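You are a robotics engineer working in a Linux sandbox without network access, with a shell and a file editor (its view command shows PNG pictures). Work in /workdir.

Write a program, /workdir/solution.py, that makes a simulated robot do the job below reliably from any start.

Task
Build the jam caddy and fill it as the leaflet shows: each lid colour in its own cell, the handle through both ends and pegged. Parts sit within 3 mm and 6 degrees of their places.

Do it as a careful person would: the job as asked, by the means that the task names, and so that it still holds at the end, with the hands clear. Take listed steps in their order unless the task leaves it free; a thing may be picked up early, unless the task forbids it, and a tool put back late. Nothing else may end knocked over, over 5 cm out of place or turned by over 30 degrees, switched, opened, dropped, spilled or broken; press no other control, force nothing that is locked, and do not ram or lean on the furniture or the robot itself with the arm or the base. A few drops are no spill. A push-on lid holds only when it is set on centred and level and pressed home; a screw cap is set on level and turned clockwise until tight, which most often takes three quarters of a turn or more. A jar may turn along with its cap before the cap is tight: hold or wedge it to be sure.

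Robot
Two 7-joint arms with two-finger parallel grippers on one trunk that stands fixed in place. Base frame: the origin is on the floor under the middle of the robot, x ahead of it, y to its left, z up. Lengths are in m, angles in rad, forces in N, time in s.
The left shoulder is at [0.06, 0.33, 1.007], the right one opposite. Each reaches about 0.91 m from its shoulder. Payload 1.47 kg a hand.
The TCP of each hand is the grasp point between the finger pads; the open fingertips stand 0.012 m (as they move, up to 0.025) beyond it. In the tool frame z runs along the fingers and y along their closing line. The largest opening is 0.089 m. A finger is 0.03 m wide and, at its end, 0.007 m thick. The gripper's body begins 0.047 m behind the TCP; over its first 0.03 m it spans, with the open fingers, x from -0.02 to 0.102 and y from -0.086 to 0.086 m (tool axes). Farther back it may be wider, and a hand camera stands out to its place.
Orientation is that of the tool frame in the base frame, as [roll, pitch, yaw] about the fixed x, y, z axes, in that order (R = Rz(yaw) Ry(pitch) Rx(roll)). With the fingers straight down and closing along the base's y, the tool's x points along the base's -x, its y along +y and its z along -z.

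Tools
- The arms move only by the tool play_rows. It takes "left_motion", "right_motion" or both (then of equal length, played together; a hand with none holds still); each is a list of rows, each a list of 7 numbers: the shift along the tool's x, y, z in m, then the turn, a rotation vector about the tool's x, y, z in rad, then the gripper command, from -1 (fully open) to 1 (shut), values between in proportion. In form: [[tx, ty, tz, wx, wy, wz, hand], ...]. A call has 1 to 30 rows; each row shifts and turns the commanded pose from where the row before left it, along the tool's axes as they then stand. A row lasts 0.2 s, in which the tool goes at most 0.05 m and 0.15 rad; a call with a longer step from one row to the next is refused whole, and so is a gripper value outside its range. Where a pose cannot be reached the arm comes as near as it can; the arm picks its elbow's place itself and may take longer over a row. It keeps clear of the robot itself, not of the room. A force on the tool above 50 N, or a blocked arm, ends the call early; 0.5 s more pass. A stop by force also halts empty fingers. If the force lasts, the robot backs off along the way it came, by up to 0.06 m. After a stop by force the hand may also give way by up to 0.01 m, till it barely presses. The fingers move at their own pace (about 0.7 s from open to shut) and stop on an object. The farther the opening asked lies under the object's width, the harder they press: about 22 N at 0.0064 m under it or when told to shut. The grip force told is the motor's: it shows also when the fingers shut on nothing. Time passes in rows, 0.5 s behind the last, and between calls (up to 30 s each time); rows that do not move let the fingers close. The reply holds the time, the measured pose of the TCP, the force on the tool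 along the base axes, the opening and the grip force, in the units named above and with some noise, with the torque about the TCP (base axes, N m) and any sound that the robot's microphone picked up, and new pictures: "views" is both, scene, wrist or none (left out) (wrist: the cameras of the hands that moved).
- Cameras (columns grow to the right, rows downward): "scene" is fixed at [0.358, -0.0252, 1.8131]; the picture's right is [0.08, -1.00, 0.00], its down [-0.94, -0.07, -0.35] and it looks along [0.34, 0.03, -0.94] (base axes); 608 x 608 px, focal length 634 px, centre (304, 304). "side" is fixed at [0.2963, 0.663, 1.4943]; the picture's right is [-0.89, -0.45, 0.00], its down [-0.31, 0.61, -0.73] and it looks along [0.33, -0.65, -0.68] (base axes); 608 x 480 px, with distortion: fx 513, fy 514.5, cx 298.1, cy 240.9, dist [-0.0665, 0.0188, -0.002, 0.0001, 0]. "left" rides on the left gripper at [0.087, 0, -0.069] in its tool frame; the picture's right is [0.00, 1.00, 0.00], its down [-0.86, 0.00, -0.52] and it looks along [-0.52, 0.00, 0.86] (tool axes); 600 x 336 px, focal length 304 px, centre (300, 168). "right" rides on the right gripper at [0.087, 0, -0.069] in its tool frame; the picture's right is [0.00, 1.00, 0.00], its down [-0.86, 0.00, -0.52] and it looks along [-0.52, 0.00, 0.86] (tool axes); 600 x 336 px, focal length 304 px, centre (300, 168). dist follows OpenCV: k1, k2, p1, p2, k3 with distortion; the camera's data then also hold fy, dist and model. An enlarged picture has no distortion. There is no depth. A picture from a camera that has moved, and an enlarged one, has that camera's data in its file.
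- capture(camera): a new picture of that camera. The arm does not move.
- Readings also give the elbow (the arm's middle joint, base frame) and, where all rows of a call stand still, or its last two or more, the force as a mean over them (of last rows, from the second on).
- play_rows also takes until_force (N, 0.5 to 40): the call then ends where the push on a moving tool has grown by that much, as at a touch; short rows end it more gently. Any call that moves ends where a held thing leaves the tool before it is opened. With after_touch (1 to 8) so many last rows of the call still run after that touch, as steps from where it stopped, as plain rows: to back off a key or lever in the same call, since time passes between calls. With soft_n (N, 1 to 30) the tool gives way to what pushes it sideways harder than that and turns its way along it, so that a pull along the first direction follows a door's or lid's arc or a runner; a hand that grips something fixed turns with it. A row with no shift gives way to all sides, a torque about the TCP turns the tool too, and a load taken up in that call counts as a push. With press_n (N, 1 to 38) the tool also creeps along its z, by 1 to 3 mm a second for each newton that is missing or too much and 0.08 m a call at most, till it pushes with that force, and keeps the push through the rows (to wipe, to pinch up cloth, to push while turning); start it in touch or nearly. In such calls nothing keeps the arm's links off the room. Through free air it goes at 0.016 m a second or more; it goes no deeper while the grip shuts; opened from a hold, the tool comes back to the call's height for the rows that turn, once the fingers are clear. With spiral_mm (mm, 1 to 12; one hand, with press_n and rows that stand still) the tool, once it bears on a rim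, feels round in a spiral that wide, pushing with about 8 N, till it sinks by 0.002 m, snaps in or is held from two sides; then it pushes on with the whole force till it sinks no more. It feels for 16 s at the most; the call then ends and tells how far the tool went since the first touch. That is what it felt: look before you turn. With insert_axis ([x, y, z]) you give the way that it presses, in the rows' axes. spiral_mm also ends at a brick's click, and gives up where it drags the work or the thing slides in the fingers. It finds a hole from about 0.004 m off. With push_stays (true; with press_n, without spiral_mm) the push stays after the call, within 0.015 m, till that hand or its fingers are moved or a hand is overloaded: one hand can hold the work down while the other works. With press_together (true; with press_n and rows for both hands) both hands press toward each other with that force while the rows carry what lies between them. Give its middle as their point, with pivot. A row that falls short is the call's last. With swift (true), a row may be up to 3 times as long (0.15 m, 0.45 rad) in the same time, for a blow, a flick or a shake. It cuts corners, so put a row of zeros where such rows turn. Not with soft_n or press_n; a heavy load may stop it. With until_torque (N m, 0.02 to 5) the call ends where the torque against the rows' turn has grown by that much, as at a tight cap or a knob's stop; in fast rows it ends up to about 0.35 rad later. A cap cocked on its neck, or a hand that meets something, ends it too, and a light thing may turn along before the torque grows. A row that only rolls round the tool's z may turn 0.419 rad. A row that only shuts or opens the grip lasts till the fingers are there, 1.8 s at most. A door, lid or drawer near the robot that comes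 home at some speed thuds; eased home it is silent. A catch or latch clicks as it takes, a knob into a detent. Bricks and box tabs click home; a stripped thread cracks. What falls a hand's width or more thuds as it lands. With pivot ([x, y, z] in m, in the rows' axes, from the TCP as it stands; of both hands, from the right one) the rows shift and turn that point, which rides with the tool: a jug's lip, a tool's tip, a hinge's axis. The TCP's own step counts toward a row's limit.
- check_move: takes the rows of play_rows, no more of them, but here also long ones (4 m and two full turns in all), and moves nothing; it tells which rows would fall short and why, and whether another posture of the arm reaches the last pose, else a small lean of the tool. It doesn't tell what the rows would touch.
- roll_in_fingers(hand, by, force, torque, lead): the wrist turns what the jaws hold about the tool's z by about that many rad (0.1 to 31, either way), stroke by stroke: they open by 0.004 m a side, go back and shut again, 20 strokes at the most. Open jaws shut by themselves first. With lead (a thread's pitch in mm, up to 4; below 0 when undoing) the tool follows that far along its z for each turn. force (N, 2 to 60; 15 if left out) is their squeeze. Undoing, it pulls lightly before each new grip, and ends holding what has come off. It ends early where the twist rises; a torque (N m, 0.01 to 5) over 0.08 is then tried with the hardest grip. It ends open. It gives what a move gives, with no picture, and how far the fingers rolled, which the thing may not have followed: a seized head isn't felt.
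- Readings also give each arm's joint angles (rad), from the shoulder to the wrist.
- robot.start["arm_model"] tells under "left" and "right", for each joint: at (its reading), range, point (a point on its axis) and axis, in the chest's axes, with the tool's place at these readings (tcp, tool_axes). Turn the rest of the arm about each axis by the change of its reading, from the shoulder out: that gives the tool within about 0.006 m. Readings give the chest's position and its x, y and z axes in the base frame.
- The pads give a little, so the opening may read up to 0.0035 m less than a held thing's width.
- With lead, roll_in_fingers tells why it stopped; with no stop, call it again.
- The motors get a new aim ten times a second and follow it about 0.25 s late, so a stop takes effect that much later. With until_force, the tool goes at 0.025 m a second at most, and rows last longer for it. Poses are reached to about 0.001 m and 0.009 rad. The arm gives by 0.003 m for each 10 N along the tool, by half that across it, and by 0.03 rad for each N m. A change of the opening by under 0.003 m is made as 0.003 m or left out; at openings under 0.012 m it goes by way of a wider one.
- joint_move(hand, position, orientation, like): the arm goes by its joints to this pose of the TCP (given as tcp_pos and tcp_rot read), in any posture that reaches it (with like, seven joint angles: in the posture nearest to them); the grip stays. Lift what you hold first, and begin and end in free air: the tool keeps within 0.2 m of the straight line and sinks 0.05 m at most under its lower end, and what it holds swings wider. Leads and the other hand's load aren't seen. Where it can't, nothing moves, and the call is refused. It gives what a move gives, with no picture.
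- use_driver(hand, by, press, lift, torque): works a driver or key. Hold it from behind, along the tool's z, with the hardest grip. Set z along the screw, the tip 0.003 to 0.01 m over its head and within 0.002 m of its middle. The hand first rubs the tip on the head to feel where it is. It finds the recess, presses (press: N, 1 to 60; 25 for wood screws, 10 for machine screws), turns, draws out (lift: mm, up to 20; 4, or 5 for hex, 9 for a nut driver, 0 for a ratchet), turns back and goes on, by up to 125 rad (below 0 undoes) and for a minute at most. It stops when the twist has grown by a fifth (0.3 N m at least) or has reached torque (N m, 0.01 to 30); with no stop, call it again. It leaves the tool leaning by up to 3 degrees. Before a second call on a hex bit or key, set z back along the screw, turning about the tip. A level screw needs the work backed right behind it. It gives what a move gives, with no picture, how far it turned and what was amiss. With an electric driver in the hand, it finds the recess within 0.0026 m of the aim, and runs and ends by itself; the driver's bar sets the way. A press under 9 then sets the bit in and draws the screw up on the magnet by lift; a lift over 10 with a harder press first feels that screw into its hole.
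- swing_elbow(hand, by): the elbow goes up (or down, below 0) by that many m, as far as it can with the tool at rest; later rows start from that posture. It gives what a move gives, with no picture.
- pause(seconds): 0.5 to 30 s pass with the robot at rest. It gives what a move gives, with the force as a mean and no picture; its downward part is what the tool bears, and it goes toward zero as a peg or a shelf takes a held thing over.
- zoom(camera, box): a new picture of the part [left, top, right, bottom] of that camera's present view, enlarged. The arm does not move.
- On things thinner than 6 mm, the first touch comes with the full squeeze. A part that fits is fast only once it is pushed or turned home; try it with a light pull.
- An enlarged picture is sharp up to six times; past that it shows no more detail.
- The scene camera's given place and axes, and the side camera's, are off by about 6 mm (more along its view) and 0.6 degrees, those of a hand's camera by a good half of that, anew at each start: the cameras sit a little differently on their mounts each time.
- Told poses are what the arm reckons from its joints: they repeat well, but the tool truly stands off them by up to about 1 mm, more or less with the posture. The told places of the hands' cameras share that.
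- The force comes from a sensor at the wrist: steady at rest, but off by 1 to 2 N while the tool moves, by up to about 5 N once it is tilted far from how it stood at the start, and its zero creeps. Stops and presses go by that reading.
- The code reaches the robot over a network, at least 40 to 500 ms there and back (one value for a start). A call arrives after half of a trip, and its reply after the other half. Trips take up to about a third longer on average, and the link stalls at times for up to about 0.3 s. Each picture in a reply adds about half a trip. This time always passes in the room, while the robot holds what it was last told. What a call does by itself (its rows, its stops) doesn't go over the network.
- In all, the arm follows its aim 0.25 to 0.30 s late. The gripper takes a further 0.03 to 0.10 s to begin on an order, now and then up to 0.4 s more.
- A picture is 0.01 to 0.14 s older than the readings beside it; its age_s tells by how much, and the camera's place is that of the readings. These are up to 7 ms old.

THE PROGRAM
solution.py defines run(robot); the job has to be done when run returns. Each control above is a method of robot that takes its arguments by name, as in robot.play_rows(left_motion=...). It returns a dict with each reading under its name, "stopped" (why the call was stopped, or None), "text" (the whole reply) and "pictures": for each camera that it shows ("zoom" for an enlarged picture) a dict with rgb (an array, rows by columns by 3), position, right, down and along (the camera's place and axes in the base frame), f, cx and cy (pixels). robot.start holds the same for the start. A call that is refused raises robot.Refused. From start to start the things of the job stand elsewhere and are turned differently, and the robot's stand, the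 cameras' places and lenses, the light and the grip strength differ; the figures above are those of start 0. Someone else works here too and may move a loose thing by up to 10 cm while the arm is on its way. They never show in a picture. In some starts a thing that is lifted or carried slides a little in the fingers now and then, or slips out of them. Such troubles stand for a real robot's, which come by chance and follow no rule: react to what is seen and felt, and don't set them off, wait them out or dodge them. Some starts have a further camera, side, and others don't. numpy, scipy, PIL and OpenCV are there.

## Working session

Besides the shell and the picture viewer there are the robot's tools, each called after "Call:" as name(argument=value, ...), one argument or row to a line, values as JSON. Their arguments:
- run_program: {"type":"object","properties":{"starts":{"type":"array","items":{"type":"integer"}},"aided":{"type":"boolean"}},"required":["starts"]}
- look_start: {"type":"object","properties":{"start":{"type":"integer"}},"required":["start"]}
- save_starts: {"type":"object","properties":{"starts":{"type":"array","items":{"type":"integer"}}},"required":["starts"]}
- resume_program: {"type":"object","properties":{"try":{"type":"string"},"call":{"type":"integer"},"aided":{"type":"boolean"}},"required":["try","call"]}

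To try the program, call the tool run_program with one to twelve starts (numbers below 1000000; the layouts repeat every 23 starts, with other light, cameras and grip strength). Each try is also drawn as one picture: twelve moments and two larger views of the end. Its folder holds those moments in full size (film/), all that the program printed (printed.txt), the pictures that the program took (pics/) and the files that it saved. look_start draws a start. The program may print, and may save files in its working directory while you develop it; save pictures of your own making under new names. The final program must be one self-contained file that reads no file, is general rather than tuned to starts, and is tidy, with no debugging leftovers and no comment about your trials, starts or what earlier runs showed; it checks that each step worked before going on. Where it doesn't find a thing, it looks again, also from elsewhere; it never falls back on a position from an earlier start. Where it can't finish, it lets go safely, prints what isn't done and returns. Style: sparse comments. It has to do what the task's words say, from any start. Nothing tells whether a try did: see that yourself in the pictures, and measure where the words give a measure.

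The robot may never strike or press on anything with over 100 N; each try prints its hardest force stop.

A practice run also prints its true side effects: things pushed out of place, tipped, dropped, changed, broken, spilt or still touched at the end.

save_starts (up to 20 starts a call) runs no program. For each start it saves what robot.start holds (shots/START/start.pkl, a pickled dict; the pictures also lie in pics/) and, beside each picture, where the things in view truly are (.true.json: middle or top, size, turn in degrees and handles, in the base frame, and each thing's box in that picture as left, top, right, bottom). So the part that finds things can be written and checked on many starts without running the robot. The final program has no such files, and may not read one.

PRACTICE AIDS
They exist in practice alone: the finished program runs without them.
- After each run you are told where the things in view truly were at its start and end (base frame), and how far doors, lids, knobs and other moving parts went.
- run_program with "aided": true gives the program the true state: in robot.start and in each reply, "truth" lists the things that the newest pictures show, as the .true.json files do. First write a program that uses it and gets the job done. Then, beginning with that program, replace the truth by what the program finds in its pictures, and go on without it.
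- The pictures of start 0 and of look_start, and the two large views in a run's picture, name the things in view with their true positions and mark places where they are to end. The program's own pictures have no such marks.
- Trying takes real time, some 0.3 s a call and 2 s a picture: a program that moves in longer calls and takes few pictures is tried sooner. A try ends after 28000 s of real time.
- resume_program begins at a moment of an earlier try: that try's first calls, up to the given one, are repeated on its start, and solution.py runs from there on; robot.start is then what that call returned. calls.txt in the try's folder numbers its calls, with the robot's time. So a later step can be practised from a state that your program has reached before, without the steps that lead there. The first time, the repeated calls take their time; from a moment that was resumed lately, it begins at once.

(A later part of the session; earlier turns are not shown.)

```bash
cd /workdir; cat src/5_job.py | tail -n +521
```

```text
        giver.grip(giver.opening + 12)
        giver.move(giver.aim @ shift(z=-90), stride=15)
        self.park(giver)
        giver.grip(OPEN)
        return taker

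    def fetch(self, thing):
        """Get the thing into a hand that can set it in. Returns the hand and the goal, spun to suit."""
        hand = self.rig.hands.get(thing.parent) or self.take(thing)
        for _ in range(4):
            cost, goal, _ = self.ending(hand, thing, hand.width, inv(thing.pose))
            if cost < USELESS + 5:
                if not self.on_own_side(hand, hand.pose):
                    self.park(hand)
                self.watch(self.other(hand), thing)
                return hand, goal
            meeting = self.meeting(hand, thing)
            if not meeting:
                break
            hand = self.hand_over(hand, thing, *meeting)
        self.set_down(hand)
        raise Trouble(f"the {thing.name} is not the right way up")

    # ------------------------------------------------------------ setting in

    def line_up(self, hand, thing, where, way=-UP, point=(0, 0, 0)):
        """Look and correct until the held thing stands at where(), judged at that point of it."""
        for _ in range(3):
            self.inspect(hand, thing)
            off = apart(thing.shape, self.place(thing), where())
            if off > 2.5 and not hand.move(where() @ inv(thing.pose), guard=5):
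                hand.step(-6 * way)
                continue
            hand.trim(where() @ inv(thing.pose), apply(thing.pose, point), way)
            if off < 4:
                break

    def ease(self, hand, way, lead, across):
        """Feel the held thing past a rim that lies lead ahead; where it catches, try beside."""
        calm, origin, aimed = hand.feel(), hand.pose[:3, 3], hand.aim[:3, 3]
        nudges, depth, clear = iter(NUDGES), lead + 2, 0
        while clear < 2:
            arrived = hand.step(way * round(depth - (hand.aim[:3, 3] - aimed) @ way), stride=3, guard=3, rest=3)
            push = (calm - hand.force) @ way if arrived else np.inf
            if push < 0.7:
                clear, depth = clear + 1, depth + 2
                continue
            nudge = next(nudges, None)
            if nudge is None:
                return False
            back = hand.aim if push < 1.5 else shift(*(-2 * way)) @ hand.aim
            aside = (origin + nudge @ across - hand.pose[:3, 3]) * across.any(0)
            hand.move(back, shift(*aside) @ back)
            clear = -1
        return True

    def seat(self, hand, thing, goal):
        """Lower the held thing into its place. The long divider passes between the ends askew."""
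        entry, *rims = RIMS[thing.kind]
        last, swing = SHORT.get(thing.kind, (0, 0, 0))[2], 22 * (thing.kind == "long divider")

        def over(height, angle=0.0):
            return self.place(thing.base) @ raised(goal, height) @ turn(z=angle)

        def level():
            return (inv(over(0)) @ self.place(thing))[2, 3]

        self.travel(hand, self.above(hand, over(entry, swing) @ inv(thing.pose)))
        self.inspect(hand, thing)
        hand.move(over(110 if swing else entry + 20, swing) @ inv(thing.pose))
        hand.move(over(entry + 1, swing) @ inv(thing.pose), guard=5)
        if swing:
            self.inspect(hand, thing)
            hand.move(over(entry + 1) @ inv(thing.pose), guard=5)
        for _ in range(2):
            self.line_up(hand, thing, lambda: over(entry))
            if all(self.ease(hand, -UP, round(level() - rim), SIDEWAYS if rim == NOTCH_Z else LEVEL) for rim in rims):
                if thing.kind == "peg":
                    self.centre_handle(hand, thing.base)
                hand.step(UP * (last - level() - (0 if last else 3)), stride=10, guard=3 if last else 6)
                if level() < last + 2.5:
                    return
            hand.step(UP * (entry + 3 - level()), stride=10)
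        raise Trouble(f"the {thing.name} does not go in")

    def centre_handle(self, hand, bar):
        """Draw the handle along by the peg that has entered it, so that the peg's head clears the end."""
        off, before = (inv(self.frame.pose) @ self.place(bar))[1, 3], hand.pose
        if abs(off) > 0.6:
            hand.step(self.frame.pose[:3, 1] * -round(off), stride=2, guard=4)
            bar.pose = shift(y=(hand.pose - before)[:3, 3] @ self.frame.pose[:3, 1]) @ bar.pose

    def release(self, hand, parent):
        thing, hand.load = hand.load, None
        self.attach(thing, parent)
        hand.grip(hand.opening + 8)
        hand.move(hand.within_reach(withdrawn(hand.aim, 50)), stride=15)
        hand.grip(OPEN)

    def thread(self, bar):
        """Pass the handle through both ends from the right. Returns the hand."""
        hand, goal = self.right, bar.goal

        def short_by(distance):
            return self.frame.pose @ shift(y=-distance) @ goal

        def to_go():
            return -(inv(self.frame.pose) @ self.place(bar))[1, 3]

        def push(distance, **options):
            return hand.step(self.frame.pose[:3, 1] * distance, stride=5, **options)

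        hole = apply(inv(self.place(bar)) @ self.frame.pose, (0, -GABLE_OUT, HOLE_Z)) - bar.shape.middle
        if hand.load or norm(hole[::2]) > 6 or abs(hole[1]) > 119:
            hand, goal = self.fetch(bar)
            self.travel(hand, short_by(119 + GABLE_OUT + 25) @ inv(bar.pose))
            self.inspect(hand, bar)
        else:
            bar.pose = bar.pose @ self.misfit(bar)[1]
            self.take_end(bar)
            hand.move(short_by(to_go()) @ inv(bar.pose), guard=8)
        tip = apply(inv(goal), (0, 119, HOLE_Z))
        try:
            for face in (119 + GABLE_OUT, 119 - GABLE_IN):
                for attempt in range(4):
                    if to_go() < face - 3:
                        break
                    if attempt == 3:
                        raise Trouble("the handle does not go through")
                    hand.move(short_by(face + 6) @ inv(bar.pose), stride=10, guard=8)
                    self.line_up(hand, bar, lambda: short_by(face + 4), self.frame.pose[:3, 1], tip)
                    if self.ease(hand, self.frame.pose[:3, 1], round(to_go() - face + 2), UPRIGHT):
                        break
                    push(to_go() - face - 6)
        except Trouble:
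            if hand.load:
                push(to_go() - 119 - GABLE_OUT - 15, guard=10)
            raise
        room = -GABLE_OUT - 20 - apply(inv(self.frame.pose) @ hand.pose, (0, 0, tip_reach(16)))[1]
        if room < to_go():
            push(room, guard=8)
            self.release(hand, self.frame)
            self.take_end(bar)
        try:
            for _ in range(4):
                push(round(to_go()), guard=10)
                self.inspect(hand, bar)
                if abs(to_go()) < 0.7:
                    break
        finally:
            if hand.load:
                self.release(hand, self.frame)
        return hand

    def take_end(self, bar):
        """Pinch the right end of the handle where it stands out of the frame."""
        hand, too_far = self.right, max(0.0, (inv(self.frame.pose) @ self.place(bar))[1, 3])
        self.watch(self.left, bar)
        T = self.place(bar) @ self.misfit(bar)[1] @ turn(z=180) @ grasp(16.0, -2, 115 + too_far, 10)
        self.travel(hand, raised(T, 40))
        hand.grip(30)
        if not (hand.move(T, guard=6) and hand.pinch(16.0)):
            raise Trouble("the handle's end is not between the fingers")
        hand.hold(bar, inv(hand.pose) @ self.place(bar))

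    def sits(self, hand, thing):
        """Whether a thing that was let go shows at its goal, below which it cannot be."""
        self.inspect(hand, thing)
        thing.pose = raised(thing.pose, max(0.0, (thing.goal - thing.pose)[2, 3]))
        return self.misfit(thing)[0] < IN_PLACE

    def confirm(self, hand, thing):
        """See that a thing sits at its goal, if need be from further off, and count it as done."""
        expected = thing.pose
        with suppress(Trouble):
            if self.sits(hand, thing):
                return self.accept(thing)
        thing.pose = expected
        self.watch(hand, thing)
        if self.sits(hand, thing):
            return self.accept(thing)
        if thing.kind in PLAY:
            self.attach(thing, None)
        raise Trouble(f"the {thing.name} does not sit in its place")

    def accept(self, thing):
        thing.pose = thing.pose @ self.misfit(thing)[1]
        self.attach(thing, thing.base)
        self.done.append(thing)

    def set_in(self, thing):
        """Bring a part to its goal from wherever it is."""
        if thing.kind == "peg" and self.misfit(thing.base)[0] > IN_PLACE and not self.right.load:
            self.thread(thing.base)
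        if thing not in self.world:
            self.locate(thing)
        if thing.parent is None and self.misfit(thing)[0] < IN_PLACE:
            return self.accept(thing)
        if thing.kind == "handle":
            hand = self.thread(thing)
        else:
            hand, goal = self.fetch(thing)
            self.seat(hand, thing, goal)
            self.release(hand, thing.base)
            if thing.kind == "peg":  # It drops the last of the way.
                thing.pose = goal
        self.watch(self.other(hand), thing)
        self.confirm(hand, thing)

    def review(self, peg):
        """Look at a peg once more, from outside, and set it in again if it has been disturbed."""
        if peg not in self.done:
            return self.set_in(peg)
        for hand, its_peg in zip(self.hands, self.parts[-2:]):
            self.watch(hand, its_peg)
        self.done.remove(peg)
        self.confirm(self.nearest_hand(self.place(peg)[:3, 3]), peg)

    # ------------------------------------------------------------ the whole

    def prepare(self):
        """Find everything, fetch the frame, and list the parts with their goals in the leaflet's order."""
        self.survey()
        plan = self.read_leaflet()
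        for hand in self.hands:
            self.calibrate(hand, 1)
        self.draw_frame_near()
        for hand in sorted(self.hands, key=lambda hand: -hand.pose[0, 3]):
            self.calibrate(hand, 4)
        self.calibrate_scene()
        self.draw_frame_near()
        things, parts = self.find_parts(), []

        def add(name, base, goal):
            thing = next(t for t in things if t.name == name and t not in parts)
            thing.base, thing.goal, thing.home = base, goal, thing.pose[:3, 3]
            parts.append(thing)
            return thing

        for side in BOTH:
            add("slat", self.frame, shift(side * SLAT_X, 0, FLOOR))
        spine = add("long divider", self.frame, shift(z=FLOOR))
        for side in BOTH:
            add("short divider", spine, shift(y=-side * NOTCH_Y) @ turn(z=90))
        for (row, column), colour in plan.items():
            add(f"{colour} jar", self.frame, shift((2 * row - 1) * CELL_X, (column - 1) * CELL_Y, FLOOR))
        bar = add("handle", self.frame, shift(z=HOLE_Z - 8))
        for side in BOTH:
            add("peg", bar, shift(0, side * PEG_Y, 16 - PEG_SHAFT))
        self.parts = parts

    def clear_hands(self):
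        """Note what has fallen, and take both hands up and out of the way."""
        for thing in [t for t in self.world if t.parent and t not in (*self.done, self.left.load, self.right.load)]:
            self.lose(thing)
        for hand in sorted(self.hands, key=lambda hand: hand.pose[2, 3]):
            if not hand.load:
                hand.grip(max(hand.opening + 8, 20))
            if hand.pose[0, 3] > 500 and not hand.move(self.above(hand, hand.aim), guard=10):
                raise Trouble(f"the {hand.side} hand does not come free")
            self.park(hand)
            if not hand.load:
                hand.grip(OPEN)

    def free_spot(self, hand):
        """The tool's pose that stands what it holds on a free part of the board, within easy reach."""
        thing, options = hand.load, []
        others = [(o.shape, self.place(o)) for o in self.world if o not in (thing, self.board)]
        for yaw, lean in itertools.product(range(90, 271, 45), (0, 20)):
            S = turn(y=-lean) @ turn(z=yaw - heading(hand.pose)) @ hand.pose
            corners = apply(S @ thing.pose, thing.shape.corners)
            S = shift(*-corners.mean(0)[:2], -corners[:, 2].min()) @ S
            for x, y in itertools.product(range(-20, int(np.ptp(corners[:, 0]) / 2) - 245, -20), span(420, 20)):
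                T = self.board.pose @ shift(x, y) @ S
                if hand.spare_reach(T) > 30:
                    gaps = np.array([gap(thing.shape, T @ thing.pose, *other) for other in others])
                    stretch = max(0, 50 - max(h.spare_reach(shift(*T[:3, 3]) @ POINT_DOWN) for h in self.hands))
                    options.append((sum(30 - gaps) / 4 + 50 * (gaps.min() < 5) + stretch / 4 + lean / 10
                                    + abs(y - 200 * hand.sign) / 200, T))
        return cheapest((cost + self.strain(hand, raised(T, 5), hand.opening + 8, thing), T)
                        for cost, T in sorted(options, key=lambda option: option[0])[:200])[1]

    def set_down(self, hand):
        """Put down what the hand holds, and leave it to settle as it will."""
        thing, T = hand.load, self.free_spot(hand)
        self.park(self.other(hand))
        self.travel(hand, raised(T, 40))
        hand.move(raised(T, -25), guard=4)
        self.release(hand, None)
        self.lose(thing)

    def insist(self, step, *arguments):
        for attempts_left in range(5, -1, -1):
            try:
                if attempts_left < 5:
                    self.clear_hands()
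                    if self.parts:
                        self.check_frame()
                return step(*arguments)
            except Trouble as trouble:
                if not attempts_left:
                    raise
                print(f"Trying again: {trouble}.")

    def finish(self):
        """Leave nothing in the hands, and the hands clear."""
        for hand in self.hands:
            try:
                if hand.load:
                    self.clear_hands()
                    self.set_down(hand)
            except Trouble:
                if hand.load:
                    self.release(hand, None)
        self.clear_hands()

    def run(self):
        try:
            self.insist(self.prepare)
            for part in self.parts:
                self.insist(self.set_in, part)
            for peg in self.parts[-2:]:
                self.insist(self.review, peg)
            print("The caddy is built and filled.")
        except Exception as error:
            names = [part.name for part in self.parts if part not in self.done] or ["every part"]
            print(f"Not done, because {error}. Still to be set in: {', '.join(names)}.")
        try:
            self.finish()
        except Trouble as trouble:
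            print(f"The hands are not clear: {trouble}.")


def run(robot):
    Job(robot).run()
```

```bash
cd /workdir; cat src/3_arm.py src/4_world.py
```

```text
# ---------------------------------------------------------------- the robot

UPPER_ARM, FOREARM, WRIST_BACK, WRIST_SIDE = 297.7, 351.2, 247.0, 76.0


class Trouble(Exception):
    """A step that could not be finished."""


def tool(yaw, lean=0.0):
    """Fingers down. At yaw 90 the camera is on the right, at 180 on the far side; leaning raises it."""
    return turn(z=yaw) @ POINT_DOWN @ turn(y=lean)


def raised(T, height):
    return shift(z=height) @ T


def withdrawn(T, distance):
    """The tool drawn back as straight up as its pads allow."""
    way = UP - T[2, 1] * T[:3, 1]
    return shift(*(distance * way / norm(way))) @ T


def camera_at(eye, target, yaw):
    """The tool's pose that points its camera from the eye at the target."""
    along = unit(target - eye)
    right = turn(z=yaw)[:3, 1]
    right = unit(right - along * (right @ along))
    T = shift(*eye)
    T[:3, :3] = np.c_[right, np.cross(along, right), along]
    return T @ inv(HAND_CAMERA)


def steps_between(A, B, stride):
    """Poses from A to B; the hand turns by way of yaw 180, where the wrist has room."""
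    a, b = heading(A) % 360, heading(B) % 360
    RA, RB = turn(z=-a) @ shift(*-A[:3, 3]) @ A, turn(z=-b) @ shift(*-B[:3, 3]) @ B
    angle = abs(b - a) + norm(untwist(inv(RA) @ RB)[3:])
    count = max(1, int(np.ceil(max(norm(B[:3, 3] - A[:3, 3]) / stride, angle / 7.5))))
    return [shift(*(A[:3, 3] + t * (B[:3, 3] - A[:3, 3]))) @ turn(z=a + t * (b - a)) @ blend(RA, RB, t)
            for t in np.arange(1, count + 1) / count]


class Hand:
    def __init__(self, rig, side, start):
        self.rig, self.side, self.sign = rig, side, 1 if side == "left" else -1
        self.shoulder = (np.array(start["chest position"]) + start["arm_model"][side]["point"][1]) * 1000
        self.command, self.load, self.width = -1.0, None, 0.0
        self.read(start)
        self.aim = self.pose

    def read(self, reply):
        if f"{self.side}_tcp_pos" in reply:
            self.pose = shift(*np.array(reply[f"{self.side}_tcp_pos"]) * 1000)
            self.pose[:3, :3] = Rotation.from_euler("xyz", reply[f"{self.side}_tcp_rot"]).as_matrix()
            self.opening = reply[f"{self.side}_width"] * 1000
            self.force = np.array(reply.get(f"{self.side}_mean force", reply[f"{self.side}_ft_force"]))
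            self.joints = np.array(reply[f"{self.side}_joint angles"])
            self.elbow = np.array(reply[f"{self.side}_elbow"]) * 1000

    def wrist(self, T):
        """From the shoulder to the end of the forearm."""
        back = apply(T, (0, 0, -WRIST_BACK)) - self.shoulder
        return back - WRIST_SIDE * unit(back - T[:3, 2] * (back @ T[:3, 2]))

    def spare_reach(self, T):
        return UPPER_ARM + FOREARM - norm(self.wrist(T))

    def wrist_bend(self, T):
        """The angle from the forearm to the tool, with the elbow on top. Near 0 the arm flails."""
        wrist = self.wrist(T)
        length = norm(wrist)
        corner = np.arccos(np.clip((length ** 2 + FOREARM ** 2 - UPPER_ARM ** 2) / (2 * length * FOREARM), -1, 1))
        pitch = np.arcsin(wrist[2] / length) - corner - 0.22
        return np.degrees(np.arccos(np.r_[np.cos(pitch) * unit(wrist[:2]), np.sin(pitch)] @ T[:3, 2]))

    def bearing(self, T):
        x, y, _ = apply(T, (0, 0, -WRIST_BACK)) - self.shoulder
        return np.degrees(np.arctan2(y, x))

    def wrist_turn(self, T):
        return heading(T) % 360 - 180 - self.bearing(T)

    def within_reach(self, T):
        while self.spare_reach(T) < 15:
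            T = shift(*(5 * unit(self.shoulder[:2] - T[:2, 3]))) @ T
        return T

    def play(self, steps, guard=None):
        """Play rows. Tells whether they ended at a touch."""
        rows = [[*map(float, s[:3] / 1000), *map(float, np.radians(s[3:])), self.command] for s in steps]
        options = {f"{self.side}_motion": rows} | ({"until_force": guard} if guard else {})
        stopped = self.rig.call("play_rows", **options)["stopped"] or ""
        if self.load and ("left the tool" in stopped or self.opening < self.width / 2):
            self.aim, thing, self.load = self.pose, self.load, None
            raise Trouble(f"the {thing.name} has slipped from the fingers")
        if "blocked" in stopped or (stopped and not guard and "left the tool" not in stopped):
            self.aim = self.pose
            raise Trouble(f"the {self.side} arm has met something")
        return bool(stopped)

    def move(self, *poses, stride=40.0, guard=None, rest=0):
        """Go through the poses, stopping at a push of guard newtons. Tells whether the hand got there."""
        path = [self.aim]
        for T in poses:
            path += steps_between(path[-1], T, stride)
        steps = [untwist(inv(A) @ B) for A, B in zip(path, path[1:])] + rest * [np.zeros(6)]
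        stopped = any(self.play(steps[i:i + 30], guard) for i in range(0, len(steps), 30))
        passed = [blend(A, B, t) for A, B in zip(path, path[1:]) for t in np.linspace(0, 1, 41)] if stopped else path[-1:]
        aim = min(passed, key=lambda T: norm(untwist(inv(T) @ self.pose)))
        miss = untwist(inv(aim) @ self.pose)
        on_track = norm(miss[:3]) < 3.5 and norm(miss[3:]) < 1.5
        self.aim = aim if on_track else self.pose
        return on_track and not stopped

    def step(self, by, **options):
        return self.move(shift(*by) @ self.aim, **options)

    def trim(self, T, point, way):
        """Bring a point of the tool as near to its place, across way, as the arm's steps of a millimetre allow."""
        for _ in range(2):
            angles = untwist(T @ inv(self.pose))[3:]
            angles[np.abs(angles) < 0.33] = 0
            swing = turn(*angles)
            off = apply(T, point) - self.pose[:3, 3] - apply(swing, self.pose[:3, :3] @ point)
            off = np.where(np.abs(off) < 0.6 + np.abs(way), 0, np.round(off))
            if not (off.any() or angles.any()):
                break
            self.move(shift(*(self.aim[:3, 3] + off)) @ swing @ shift(*-self.aim[:3, 3]) @ self.aim, guard=5)

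    def feel(self):
        self.play(np.zeros((3, 6)))
        return self.force

    def grip(self, opening):
        self.command = float(np.clip(1 - 2 * opening / OPEN, -1, 1))
        self.play(np.zeros((1, 6)))

    def pinch(self, width, loosely=False):
        """Shut the fingers. Tells whether something of that width is between them; if not, they open again."""
        before = self.opening
        self.grip(0)
        least, most = (2.5, width + 6) if loosely else (max(width - 3.5, width / 2), width + 2)
        if least < self.opening < most:
            return True
        self.grip(before)
        return False

    def hold(self, thing, pose):
        thing.parent, thing.pose, self.load, self.width = self.side, pose, thing, self.opening

    def tuck(self):
        """Raise an elbow that has drifted outward."""
        outward = self.sign * unit(np.cross(UP, self.wrist(self.pose)))
        if (self.elbow - self.shoulder) @ outward > 50:
            self.rig.call("swing_elbow", hand=self.side, by=0.1)

    def repose(self, T):
        """Go to T by the joints, ending with the elbow on top."""
        turns = np.radians([-self.bearing(T), self.wrist_turn(T)]) * self.sign
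        try:
            self.rig.call("joint_move", hand=self.side, position=(T[:3, 3] / 1000).tolist(),
                          orientation=Rotation.from_matrix(T[:3, :3]).as_euler("xyz").tolist(),
                          like=[float(turns[0]), 0.0, 0.0, 1.8, 0.0, 1.3, float(turns[1])])
        except Trouble:
            return False
        self.aim = self.pose
        return norm(self.pose[:3, 3] - T[:3, 3]) < 10


class Rig:
    def __init__(self, robot):
        self.robot = robot
        self.hands = {side: Hand(self, side, robot.start) for side in ("left", "right")}
        self.mounts = {camera: Mount() for camera in ("scene", "left", "right")}
        self.lenses = {camera: View(camera, robot.start["pictures"][camera], mount, {})
                       for camera, mount in self.mounts.items()}

    def call(self, name, **arguments):
        try:
            reply = getattr(self.robot, name)(**arguments)
        except self.robot.Refused as refusal:
            raise Trouble(f"a call was refused ({refusal})") from refusal
        for hand in self.hands.values():
            hand.read(reply)
        return reply

    def look(self, camera, points=None, most=4.0):
        """A new picture, enlarged onto the points if any are given."""
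        lens = self.lenses[camera]
        size = lens.size
        if points is not None:
            if camera in self.hands:
                lens.told = self.hands[camera].pose @ HAND_CAMERA
            uv = lens.project(points)[0].clip(0, lens.size)
            low, high = uv.min(0), uv.max(0)
            size = lens.size * np.clip(((high - low + 16) / lens.size).max(), 1 / most, 1)
        if size[0] < 0.9 * lens.size[0]:
            corner = ((low + high - size) / 2).clip(0, lens.size - size)
            reply = self.call("zoom", camera=camera, box=[int(round(v)) for v in (*corner, *(corner + size))])
            picture = reply["pictures"]["zoom"]
        else:
            picture = self.call("capture", camera=camera)["pictures"][camera]
        view = View(camera, picture, lens.mount, {s: (h.pose, h.opening) for s, h in self.hands.items()}, lens.cream)
        lens.cream = view.cream
        return view


# ---------------------------------------------------------------- what stands where

PARTS = ([("handle", "wood")] + [("jar", colour) for colour in LIDS]
         + 2 * [("slat", "paint")] + 2 * [("short divider", "pine")] + [("long divider", "pine")]
         + 2 * [("peg", "pink")])
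RESTING = {"handle": 10.0, "peg": 1.0}
TABLE_EDGE, LEAFLET_FOOT = -320, 110
# How far a pose may be off, for the fits.
ON_BOARD, IN_CADDY, IN_HAND = (6, 6, 0.5, 0, 0, 3), (1.5, 1.5, 2, 1, 1, 1), (0.4, 3, 3, 3, 0.5, 0.3)
OWN_VIEW, FAR_VIEW = (0.3, 0.3, 0.3, 0.04, 0.04, 0.04), (1, 1, 1, 0.1, 0.1, 0.1)
HAND_MOUNT, SCENE_MOUNT = (3, 3, 3, 0.4, 0.4, 0.4), (6, 6, 10, 0.6, 0.6, 0.6)


def bare(view, thing, world):
    """The pixels that show the near part of the board, with nothing known on it but the thing."""
    taken = [(o.shape, view.place(o)) for o in world if o is not thing and o.kind not in ("board", "holder")]
    known = ~(view.cover(taken, 2) | view.cover(view.hand_shapes(), 5))
    for board in (o for o in world if o.kind == "board" and o is not thing):
        where = apply(inv(board.pose), view.ground(view.grid * view.size, BOARD_Z))
        near_part = (where[..., 0] > -252) & (where[..., 0] < 62) & (np.abs(where[..., 1]) < 455)
        known &= cv2.resize(near_part.astype(np.float32), view.rgb.shape[1::-1]) > 0.5
    return known


def match(view, thing, world, guesses, reach, turns, cell):
    """The score and pose of each place near the guesses at which the thing's colour shows."""
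    known, like, shape = bare(view, thing, world), view.colour(thing.colour), MARKS.get(thing.kind, thing.shape)
    turns = (0,) if thing.kind in ROUND else turns
    return [peak for guess in guesses for peak in spot(view, shape, like, known, guess, reach, turns, cell)]


def sight(view, thing, world, reach=0):
    """Fix a loose thing's pose from one picture, if it shows within reach of where it was. Returns how well it shows."""
    before = thing.pose
    standing = tilt(before) < 0.5 and before[2, 3] < BOARD_Z + 11
    starts = [(before, COARSE[2:])]
    if reach and standing:
        turns, cell = (span(6, 2), 1.0) if reach < 50 else (span(90, 5), 2.0)
        _, seen = match(view, thing, world, [before], reach, turns, cell)[0]
        if thing.kind == "frame":
            wide, turns = span(reach + 15, 1 + reach / 60), span(reach / 4, 1 + reach / 60)
            starts.append((scan([view], thing, world, wide, wide, 0, 0, 0, turns), COARSE[2:]))
        for thing.pose in (before, seen):
            turns = 0 if thing.kind in ROUND else span(4, 1)
            starts.append((scan([view], thing, world, span(10, 1), span(18, 1.5), 0, 0, 0, turns), FINE))
        starts.append((seen, COARSE))
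    elif reach:
        beside = np.array([shift(x, y) for x, y in itertools.product(span(5, 1), repeat=2)])
        starts.append((plainest([view], thing, world, beside @ before), FINE))
    share, tint = settle([view], thing, world, starts, ON_BOARD if standing else 6 * (0.7,))
    coloured = thing.kind == "frame" or tint > (0.1 if share > 0.8 else 0.25)
    if coloured and share > (0.62 - 0.17 * tint if reach and standing else 0.45):
        return share
    thing.pose = before
    return 0.0


def register(views, frame, world):
    """Fit the mount of a hand's camera and the frame to that camera's pictures. Tells whether they match."""
    mount, start, results = views[0].mount, raised(frame.pose, BOARD_Z - frame.pose[2, 3]), []
    free = {frame: (6, 6, 0.2, 0, 0, 3), mount: HAND_MOUNT}
    for depth in span(14, 7):
        mount.pose, frame.pose = shift(z=depth), start
        frame.pose = scan(views[:1], frame, world, span(40, 2), span(40, 2), 0, 0, 0, span(3, 1.5))
        for count in range(len(views)):
            share, _ = fit(views[:count + 1], [frame], world, free, (10, 8) * (count > 0) + COARSE)[frame]
        results.append((share, mount.pose, frame.pose))
    _, mount.pose, frame.pose = max(results, key=lambda result: result[0])
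    return fit(views, [frame], world, free | {view: OWN_VIEW for view in views})[frame][0] > 0.65


def sunk(view, thing, world):
    """How deep the thing would reach into any other."""
    others = [o for o in world if o is not thing and o.kind != "holder" and (thing.kind, o.kind) != ("peg", "handle")]
    return -min(gap(thing.shape, thing.pose, o.shape, view.place(o)) for o in others)


def search(views, thing, world):
    """Look for a standing thing all over the board, by its colour and then its edges. Tells whether it shows."""
    tiles = [world[0].pose @ shift(x, y, RESTING.get(thing.kind, 0)) for x in (-190, -50) for y in range(-420, 421, 140)]
    owners = [min(views, key=lambda view: norm(view.project(T[:3, 3])[0] - view.size / 2)) for T in tiles]
    results, tried = [], []
    for turns in ((0,), span(90, 10)):
        found = [(score, pose, view) for view in views for score, pose in
                 match(view, thing, world, [T for T, owner in zip(tiles, owners) if owner is view], 80, turns, 2.0)]
        found.sort(key=lambda peak: -peak[0])
        for score, pose, view in found[:14]:
            if score >= found[0][0] / 2 and all(apart(thing.shape, pose, other) > 8 for other in tried):
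                tried.append(pose)
                thing.pose = pose
                share = sight(view, thing, world, 15) * (sunk(view, thing, world) < 5)
                if share > 0.8:
                    return True
                results.append((share * (1 + 0.4 * tinted([view], thing, world)), share, thing.pose))
        _, share, thing.pose = max(results, key=lambda result: result[0])
        if share > (0.5 if thing.kind in (*ROUND, "frame") else 0.66):
            return True
    return False


def changed(view, before):
    """How much each pixel differs from an earlier picture of the same view, by more than a shadow would."""
    now, then = (np.log(cv2.GaussianBlur(v.rgb.astype(np.float32), (0, 0), 1.5) + 12) for v in (view, before))
    d = now - then - np.median(now - then, axis=(0, 1))
    return np.max([np.ptp(d, axis=2) / 0.22, d.mean(2) / 0.3, d.mean(2) / -1.2], axis=0).clip(0, 1)


def strays(view, thing, world, before=None):
    """Patches of the thing's colour that nothing known explains: area, place, picture and pixels of each."""
    odd = bare(view, thing, world).astype(np.float32)
    if before:
        new = changed(view, before) * ~view.cover(view.hand_shapes(), 8)
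        for other in (o for o in world if o.parent):
            new *= 1 - view.cover([(other.shape, view.place(other))], 3) * (view.colour(other.colour) > 0.2)
        if thing.colour == "pine":
            new *= 1 - view.cover([(o.shape, o.pose) for o in world if o.kind == "frame"], 8) * view.colour("brown")
        odd = np.maximum(odd, new)
    found, least = [], 0.06 * np.sort(np.ptp(MARKS.get(thing.kind, thing.shape).corners, axis=0))[1:].prod()
    for centre, _, pixels in blobs(cv2.GaussianBlur(view.colour(thing.colour) * odd, (0, 0), 1.5), 12):
        point = view.ground(centre, BOARD_Z + 20)
        area = len(pixels) * (view.project(point)[1] / view.f) ** 2
        if area > least and TABLE_EDGE < apply(inv(world[0].pose), point)[0] < LEAFLET_FOOT:
            found.append((area, point, view, pixels))
    return found


def placings(views, thing, pixels):
    """Poses of the thing's coloured part, unrolled, that lie behind these pixels of the last picture."""
    centre, heights = pixels.mean(0), BOARD_Z + np.arange(-6, 150, 3 if thing.kind in ROUND else 6)
    if thing.kind in ROUND:
        poses, line = [shift(*views[-1].ground(centre, z)) for z in heights], span(3, 3)
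    else:
        way = np.linalg.svd(pixels - centre, full_matrices=False)[2][0]
        ends = centre + np.outer(np.percentile((pixels - centre) @ way, (1, 99)), way)
        poses, length = [], np.ptp(thing.shape.corners[:, 1])
        for levels in itertools.product(heights, heights):
            a, b = map(views[-1].ground, ends, levels)
            x, y, z = unit(b - a)
            if norm(b - a) < length + 20:
                poses += [shift(*(a + b) / 2) @ turn(z=np.degrees(np.arctan2(-x, y))) @ turn(x=np.degrees(np.arcsin(z)))
                          @ shift(y=s * (length - norm(b - a)) / 2) for s in (-1, 0, 1)]
        line = span(length / 2 - 5, 8)
    if not poses:
        return np.zeros((0, 4, 4))
    poses, votes, seen = np.array(poses), 0, 1
    for view in views:
        uv = view.project(apply(poses, np.outer(line, (0, 1, 0))))[0]
        known = view.inside(uv) * (1 - sample(view.cover(view.hand_shapes(), 4).astype(np.float32), uv))
        votes, seen = votes + (known * sample(view.colour(thing.colour), uv)).sum(1), seen + known.sum(1)
    return poses[votes / seen > max(0.3, 0.8 * (votes / seen).max())]


def neck(views, pose):
    """How plainly the pale neck of a lying jar shows between lid and jam."""
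    crest = 23 * unit(pose[2, :3] * (1, 1, 0)) + np.outer((37, 51, 42, 44, 46), UP)
    lines = np.array([apply(pose @ turn(z=a), crest) for a in span(40, 20)])
    pale = np.vstack([sample(view.tones.min(2), view.project(lines)[0]) for view in views])
    return np.median(pale[:, 2:].max(1) - pale[:, :2].max(1))


def recognise(views, thing, world, pixels):
    """Fit the thing, in any attitude, to a patch of its colour in the last picture. Tells whether it matches."""
    shape, mark, results = thing.shape, MARKS.get(thing.kind, thing.shape), []

    def judge(pose):
        thing.pose = raised(pose, max(0.0, BOARD_Z - apply(pose, shape.corners)[:, 2].min()))
        thing.pose = scan(views, thing, world, span(10, 2), span(15, 2.5), span(12, 2), 0, 0, 0)
        share, weight = fit(views, [thing], world, {thing: (10, 10, 10, 15, 15, 15)}, COARSE)[thing]
        tint = tinted(views, thing, world)
        explained = views[-1].cover([(shape, thing.pose)], 4)[pixels[:, 1], pixels[:, 0]].mean()
        depth = sunk(views[0], thing, world)
        worth = (share - 0.35) * weight * (0.5 + tint) * (0.5 + explained) * np.clip(1.5 - depth / 4, 0.1, 1)
        results.append((worth, share > 0.5 and tint > 0.4 and explained > 0.5 and depth < 3, thing.pose))

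    poses = placings(views, thing, pixels)
    if not len(poses):
        return False
    if thing.kind in ROUND:
        attitudes = [np.eye(4), turn(x=180)] + [turn(z=a) @ turn(x=b) for a in range(0, 360, 30) for b in (45, 90)]
    else:
        attitudes = [turn(y=a) for a in range(0, 180, 15)]
    for T in attitudes:
        rolled = poses @ T @ shift(*-mark.middle)
        thing.pose = rolled[len(rolled) // 2]
        judge(plainest(views, thing, world, rolled))
    flip = about(shape.middle, turn(y=180))
    twins = {"peg": about(mark.middle, turn(x=180)), "handle": about(shape.middle, turn(y=90))}
    for _, _, pose in sorted(results, key=lambda result: -result[0])[:3]:
        judge(pose @ twins.get(thing.kind, flip))
    _, matches, pose = max(results, key=lambda result: result[0])
    if thing.kind == "jar" and 45 < tilt(pose) < 135:
        pose = max(pose, pose @ flip, key=lambda T: neck(views, T))
    elif thing.kind in ("jar", "slat", "handle"):
        pose = min(pose, pose @ flip, key=tilt)
    clear = apply(pose, shape.corners)[:, 2].min() - BOARD_Z
    thing.pose = raised(pose, -clear if -4 < clear < 5.5 else 0)
    return matches
```

```bash
cd /workdir; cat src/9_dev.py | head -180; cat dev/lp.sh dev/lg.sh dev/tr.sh
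```

```text
# ================= dev hooks =================
import pickle, re, sys, time, copy, traceback
np.set_printoptions(precision=2, suppress=True, linewidth=200)
LOG = open("log.txt", "w", buffering=1) if not sys.modules.get("tools") else sys.stdout
TXT = open("texts.txt", "w", buffering=1) if not sys.modules.get("tools") else None
N = {"call": 0, "fit": 0, "view": 0, "t0": time.time()}
def log(*a): print(*a, file=LOG)
def p4(T): return f"({T[0,3]:.1f},{T[1,3]:.1f},{T[2,3]:.1f} h{heading(T):.2f} t{tilt(T):.1f})"
_call = Rig.call
def call(self, name, **k):
    r = _call(self, name, **k); N["call"] += 1
    if name not in ("capture", "zoom"):
        h = self.hands[k.get("hand") or ("left" if "left_motion" in k else "right")]
        snd = [l for l in r["text"].split("\n") if re.match(r"\s*(sound|heard|micro|note|warn)", l, re.I)]
        log(f"  #{N['call']} {name[:5]} {h.side[0]} {p4(h.pose)} w{h.opening:.1f} F{h.force} sp{h.spare_reach(h.pose):.0f} j7 {h.joints[6]:.1f} ey{h.elbow[1]:.0f}",
            k.get("until_force", ""), (r["stopped"] or "")[:75], r.get("heard") or "")
        N["text"] = r["text"]; TXT.write(f"#{N['call']} {sorted(set(r) - set(self.robot.start))} {r['text']}\n")
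    return r
Rig.call = call
_look = Rig.look
def look(self, *a, **k):
    v = _look(self, *a, **k); N["view"] += 1; v.id = N["view"]; return v
Rig.look = look
def strip(v):
    return dict(camera=v.camera, rgb=cv2.imencode(".png", v.rgb)[1], told=v.told, f=v.f, centre=v.centre, hands=v.hands, cream=v.cream, mount=v.mount.pose, nudge=v.nudge)
def dump(name, views, world, **more):
    idx = {id(t): i for i, t in enumerate(world)}
    W = [(t.kind, t.pose, t.colour, idx.get(id(t.parent), t.parent) if isinstance(t.parent, Thing) else t.parent, [k for k, s in HOLDERS.items() if s is t.shape]) for t in world]
    pickle.dump(dict(views=[strip(v) for v in views], world=W, **more), open(name + ".pkl", "wb"))
_fit = fit
QUIET = [0]
def fit(views, used, world, free, reaches=FINE):
    if QUIET[0]: return _fit(views, used, world, free, reaches)
    N["fit"] += 1; before = {t: t.pose for t in used}
    dump(f"fit{N['fit']:03d}", views, world, used=[world.index(t) for t in used if t in world], reaches=reaches,
         free=[(("thing", world.index(k)) if isinstance(k, Thing) else ("view", views.index(k)) if isinstance(k, View) else ("mount", [v.camera for v in views if v.mount is k][0]), s) for k, s in free.items()])
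    out = _fit(views, used, world, free, reaches)
    log(f" fit{N['fit']}", *[f"{t.name} {out[t][0]:.2f}/{out[t][1]} d{untwist(inv(before[t]) @ t.pose)}" for t in used],
        *[f"mount {untwist(k.pose)}" for k in free if isinstance(k, Mount)], "nudge", *[f"{norm(k.nudge[:3,3]):.2f}" for k in free if isinstance(k, View)])
    return out
_settle = settle
def settle(views, thing, world, starts, spread):
    QUIET[0] += 1; b = starts[0][0]
    try: r = _settle(views, thing, world, starts, spread)
    finally: QUIET[0] -= 1
    N["settled"] = r
    if apart(thing.shape, b, thing.pose) > 1.5 and not N.get("sighting"): log(f" settle {thing.name} {r[0]:.2f} {r[1]:.2f} d{untwist(inv(b) @ thing.pose)}")
    return r
_sight = sight
def sight(view, thing, world, reach=0):
    if view.camera != "scene": dump(f"sight{view.id:03d}", [view], world, used=[world.index(thing)])
    N["sighting"] = 1; b = thing.pose; ok = _sight(view, thing, world, reach); N["sighting"] = 0
    log(f" sight{getattr(view, 'id', 0)} {thing.name} r{reach} {bool(ok)} {N['settled'][0]:.2f} {N['settled'][1]:.2f} {p4(thing.pose)} moved {apart(thing.shape, b, thing.pose):.1f}"); return ok
_search = search
def search(views, thing, world):
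    if thing.kind in ("frame", "handle") and TXT: dump(f"search_{thing.kind}", views, world, truth=N.get("truth"), start=N.get("truth0"))
    return _search(views, thing, world)
_register = register
def register(views, frame, world):
    if TXT: dump(f"register{views[0].id:03d}", views, world, used=[world.index(frame)])
    QUIET[0] += 1
    try: ok = _register(views, frame, world); r = _fit(views, [frame], world, {}, (0.6,))[frame]
    finally: QUIET[0] -= 1
    if TXT: log(f" register {ok} {r[0]:.2f}/{r[1]:.0f} mount {untwist(views[0].mount.pose)} frame {p4(frame.pose)}")
    return ok
_recognise = recognise
def recognise(views, thing, world, pixels):
    key = {"red": "strawb", "orange": "apricot", "purple": "plum", "green": "goose", "blue": "blueb", "yellow": "lemon"}.get(thing.colour, thing.kind)
    T = N.get("truth") or []
    log("  truth", [(t.get("centre"), t.get("yaw"), t.get("tilt"), t.get("foot_top_z")) for t in (T.get("things", T) if isinstance(T, dict) else T) if key in t["name"]])
    n = max(v.id for v in views); dump(f"carve{n:03d}", views, world + [thing], used=[len(world)], pixels=pixels)
    QUIET[0] += 1
    try: ok = _recognise(views, thing, world, pixels)
    finally: QUIET[0] -= 1
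    log(f" carve{n} {thing.name} {views[-1].camera} {len(pixels)}px -> {ok} middle {apply(thing.pose, thing.shape.middle).round()} h{heading(thing.pose):.0f} t{tilt(thing.pose):.0f}"); return ok
def traced(name):
    f = getattr(Job, name)
    def g(self, *a, **k):
        log(f"{name} {' '.join(x.name if isinstance(x, Thing) else x.side for x in a if isinstance(x, (Thing, Hand)))} [call {N['call']}, {time.time() - N['t0']:.0f}s]")
        r = f(self, *a, **k)
        if name.startswith("choose") and r: log("   ->", r[0].side, r[1], p4(r[2]), "held", untwist(r[3]))
        if name in ("set_in", "review"): log("   => ", a[0].name, p4(a[0].pose), f"misfit {self.misfit(a[0])[0]:.1f}")
        if name == "locate": log("   found ", a[0].name, p4(a[0].pose))
        if name == "line_up": log("   lined", untwist(inv(a[2]()) @ self.place(a[1])))
        if name == "ease": log("   eased", r)
        return r
    setattr(Job, name, g)
for n in "survey find_parts draw_frame_near calibrate calibrate_scene seat release set_in choose choose_anyhow thread take_end centre_handle review line_up ease locate hand_over clear_hands check_frame set_down finish".split():
    traced(n)
def tinit(self, *a): log("TROUBLE", *a); Exception.__init__(self, *a)
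Trouble.__init__ = tinit
_insist = Job.insist
def insist(self, step, *a):
    try: return _insist(self, step, *a)
    except Exception:
        log(traceback.format_exc()[-900:]); dump("end", [self.rig.look(c) for c in ("scene", "left", "right")], self.world); raise
Job.insist = insist


# ---- injected drops (recovery practice)
import os, json, glob
PLAN = {}
_init = Job.__init__
def init(self, robot):
    _init(self, robot); N["job"] = self; N["truth0"] = robot.start.get("truth")
    if os.path.exists("/workdir/dev/drops.json") and not sys.modules.get("tools"):
        D = json.load(open("/workdir/dev/drops.json")); key = np.round(robot.start["left_tcp_pos"], 3)
        n = min(D["keys"], key=lambda k: norm(np.array(D["keys"][k]) - np.r_[robot.start["left_tcp_pos"], robot.start["right_tcp_pos"]]))
        PLAN.update(D["plans"].get(n, {})); log("PLAN", n, PLAN)
    if os.path.exists("/workdir/dev/options.json") and not sys.modules.get("tools"):
        PLAN.update(json.load(open("/workdir/dev/options.json"))); log("OPTIONS", PLAN)
Job.__init__ = init
_play = Hand.play
def play(self, steps, guard=None):
    job = N["job"]; t = self.load
    i = str(job.parts.index(t)) if t in job.parts else None
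    if i in PLAN.get("drop", {}) and not guard and np.abs(steps).max() > 0:
        left = PLAN["drop"][i]
        if left >= len(steps): PLAN["drop"][i] = left - len(steps)
        else:
            del PLAN["drop"][i]; wide = float(np.clip(1 - 2 * (self.opening + 10) / OPEN, -1, 1))
            rows = [[*map(float, s[:3] / 1000), *map(float, np.radians(s[3:])), self.command if k < left else wide] for k, s in enumerate(list(steps[:left + 2]) + [np.zeros(6)])]
            self.rig.call("play_rows", **{f"{self.side}_motion": rows[-30:]}); self.command = wide
            self.aim, self.load = self.pose, None
            log("DROP", t.name, p4(job.place(t))); raise Trouble(f"the {t.name} has slipped from the fingers")
    return _play(self, steps, guard)
Hand.play = play
_call2 = Rig.call
def call2(self, name, **k):
    r = _call2(self, name, **k)
    if r.get("truth"): N["truth"] = r["truth"]
    return r
Rig.call = call2
_insist2 = Job.insist
def insist2(self, step, *a):
    if a and PLAN:
        i = self.parts.index(a[0])
        if i in PLAN.get("skip", []) or (a[0].base is not self.frame and a[0].base not in self.done): return log("SKIP", a[0].name)
        try: return _insist2(self, step, *a)
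        except Exception as e:
            log("GAVEUP", a[0].name, e)
            try: self.finish()
            except Exception as e: log("finish failed", e)
    else: return _insist2(self, step, *a)
Job.insist = insist2
_run = Job.run
def run2(self):
    if os.path.exists("/workdir/dev/prepare_only"):
        try: self.insist(self.prepare)
        except Exception as e: print("FAILED", e); log(traceback.format_exc()[-900:])
        return
    return _run(self)
Job.run = run2
_find = Job.find_parts
def find2(self):
    r = _find(self)
    T = N.get("truth0") or []; T = T.get("things", T) if isinstance(T, dict) else T
    log("PARTS board", p4(self.board.pose), "frame", p4(self.frame.pose), [(t["name"], t.get("centre")) for t in T if "caddy" in t["name"] or "frame" in t["name"]][:1], " ".join(f"{t.name[:3]}({t.pose[0,3]-self.board.pose[0,3]:.0f},{t.pose[1,3]-self.board.pose[1,3]:.0f})" for t in r))
    return r
Job.find_parts = find2
_review = Job.review
def review2(self, peg):
    _review(self, peg)
    if peg is self.parts[-1] and PLAN.get("again", 0) > 0:
        PLAN["again"] -= 1
        for p in self.parts[-2:]:
            T = N.get("truth") or []; T = T.get("things", T) if isinstance(T, dict) else T
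            log("AGAIN", [(t["name"], t.get("centre")) for t in T if t["name"][:3] in ("peg", "han", "cad")])
            self.done.remove(p); self.attach(p, None)
            def again(p):
                if p in self.world and p.parent is None and self.misfit(p)[0] < IN_PLACE: 
                    hand = self.take(p); self.park(hand)
                self.set_in(p)
            self.insist(again, p)
        for p in self.parts[-2:]: self.insist(self.review, p)
Job.review = review2
#!/bin/bash
# lp.sh RUN PATTERN N : very compact log
/workdir/dev/lg.sh $1 "$2" 900 | grep -v -E "${4:-XXXX}|^ ?(choose|seat|line_up|release|ease )" | sed -E 's/frame [0-9.]+\/[0-9.]+ d\[[^]]*\]//; s/(\/[0-9]+)\.[0-9]+/\1/g; s/ nudge.*//; s/ held.*//; s/ \[call.*//; s/h(-?[0-9]+)\.[0-9]+/h\1/; s/(t[0-9]+)\.[0-9]\)/\1)/; s/(\.[0-9])[0-9]/\1/g' | cut -c1-130 | head -$3
#!/bin/bash
# lg.sh RUN FROM_PATTERN [N lines]: compact log
grep -A${3:-60} -m1 -E "$2" /workdir/runs/$1/log.txt | sed -E 's/ +/ /g; s/play_ //; s/ sp[-0-9]+ j7 [-0-9.]+ ey[-0-9]+//; s/\[ /[/g; s/ \]/]/g; s/stopped in row [0-9]+ \((left|right) hand\)/STOP/; s/: the force on the tool changed.*//' | cut -c1-200
#!/bin/bash
# tr.sh RUN [from-pattern] [N]: story of the recoveries
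grep -A100000 -m1 -E "${2:-DROP}" /workdir/runs/$1/log.txt | grep -E "DROP|TROUBLE|found|carve|truth|hand_over|GAVEUP|=>|   ->| sight.*False|^take_end|set_down" | sed -E 's/ +/ /g; s/\[ /[/g; s/ \]/]/g; s/ held.*//; s/\[call.*//' | cut -c1-150 | head -${3:-40}
```

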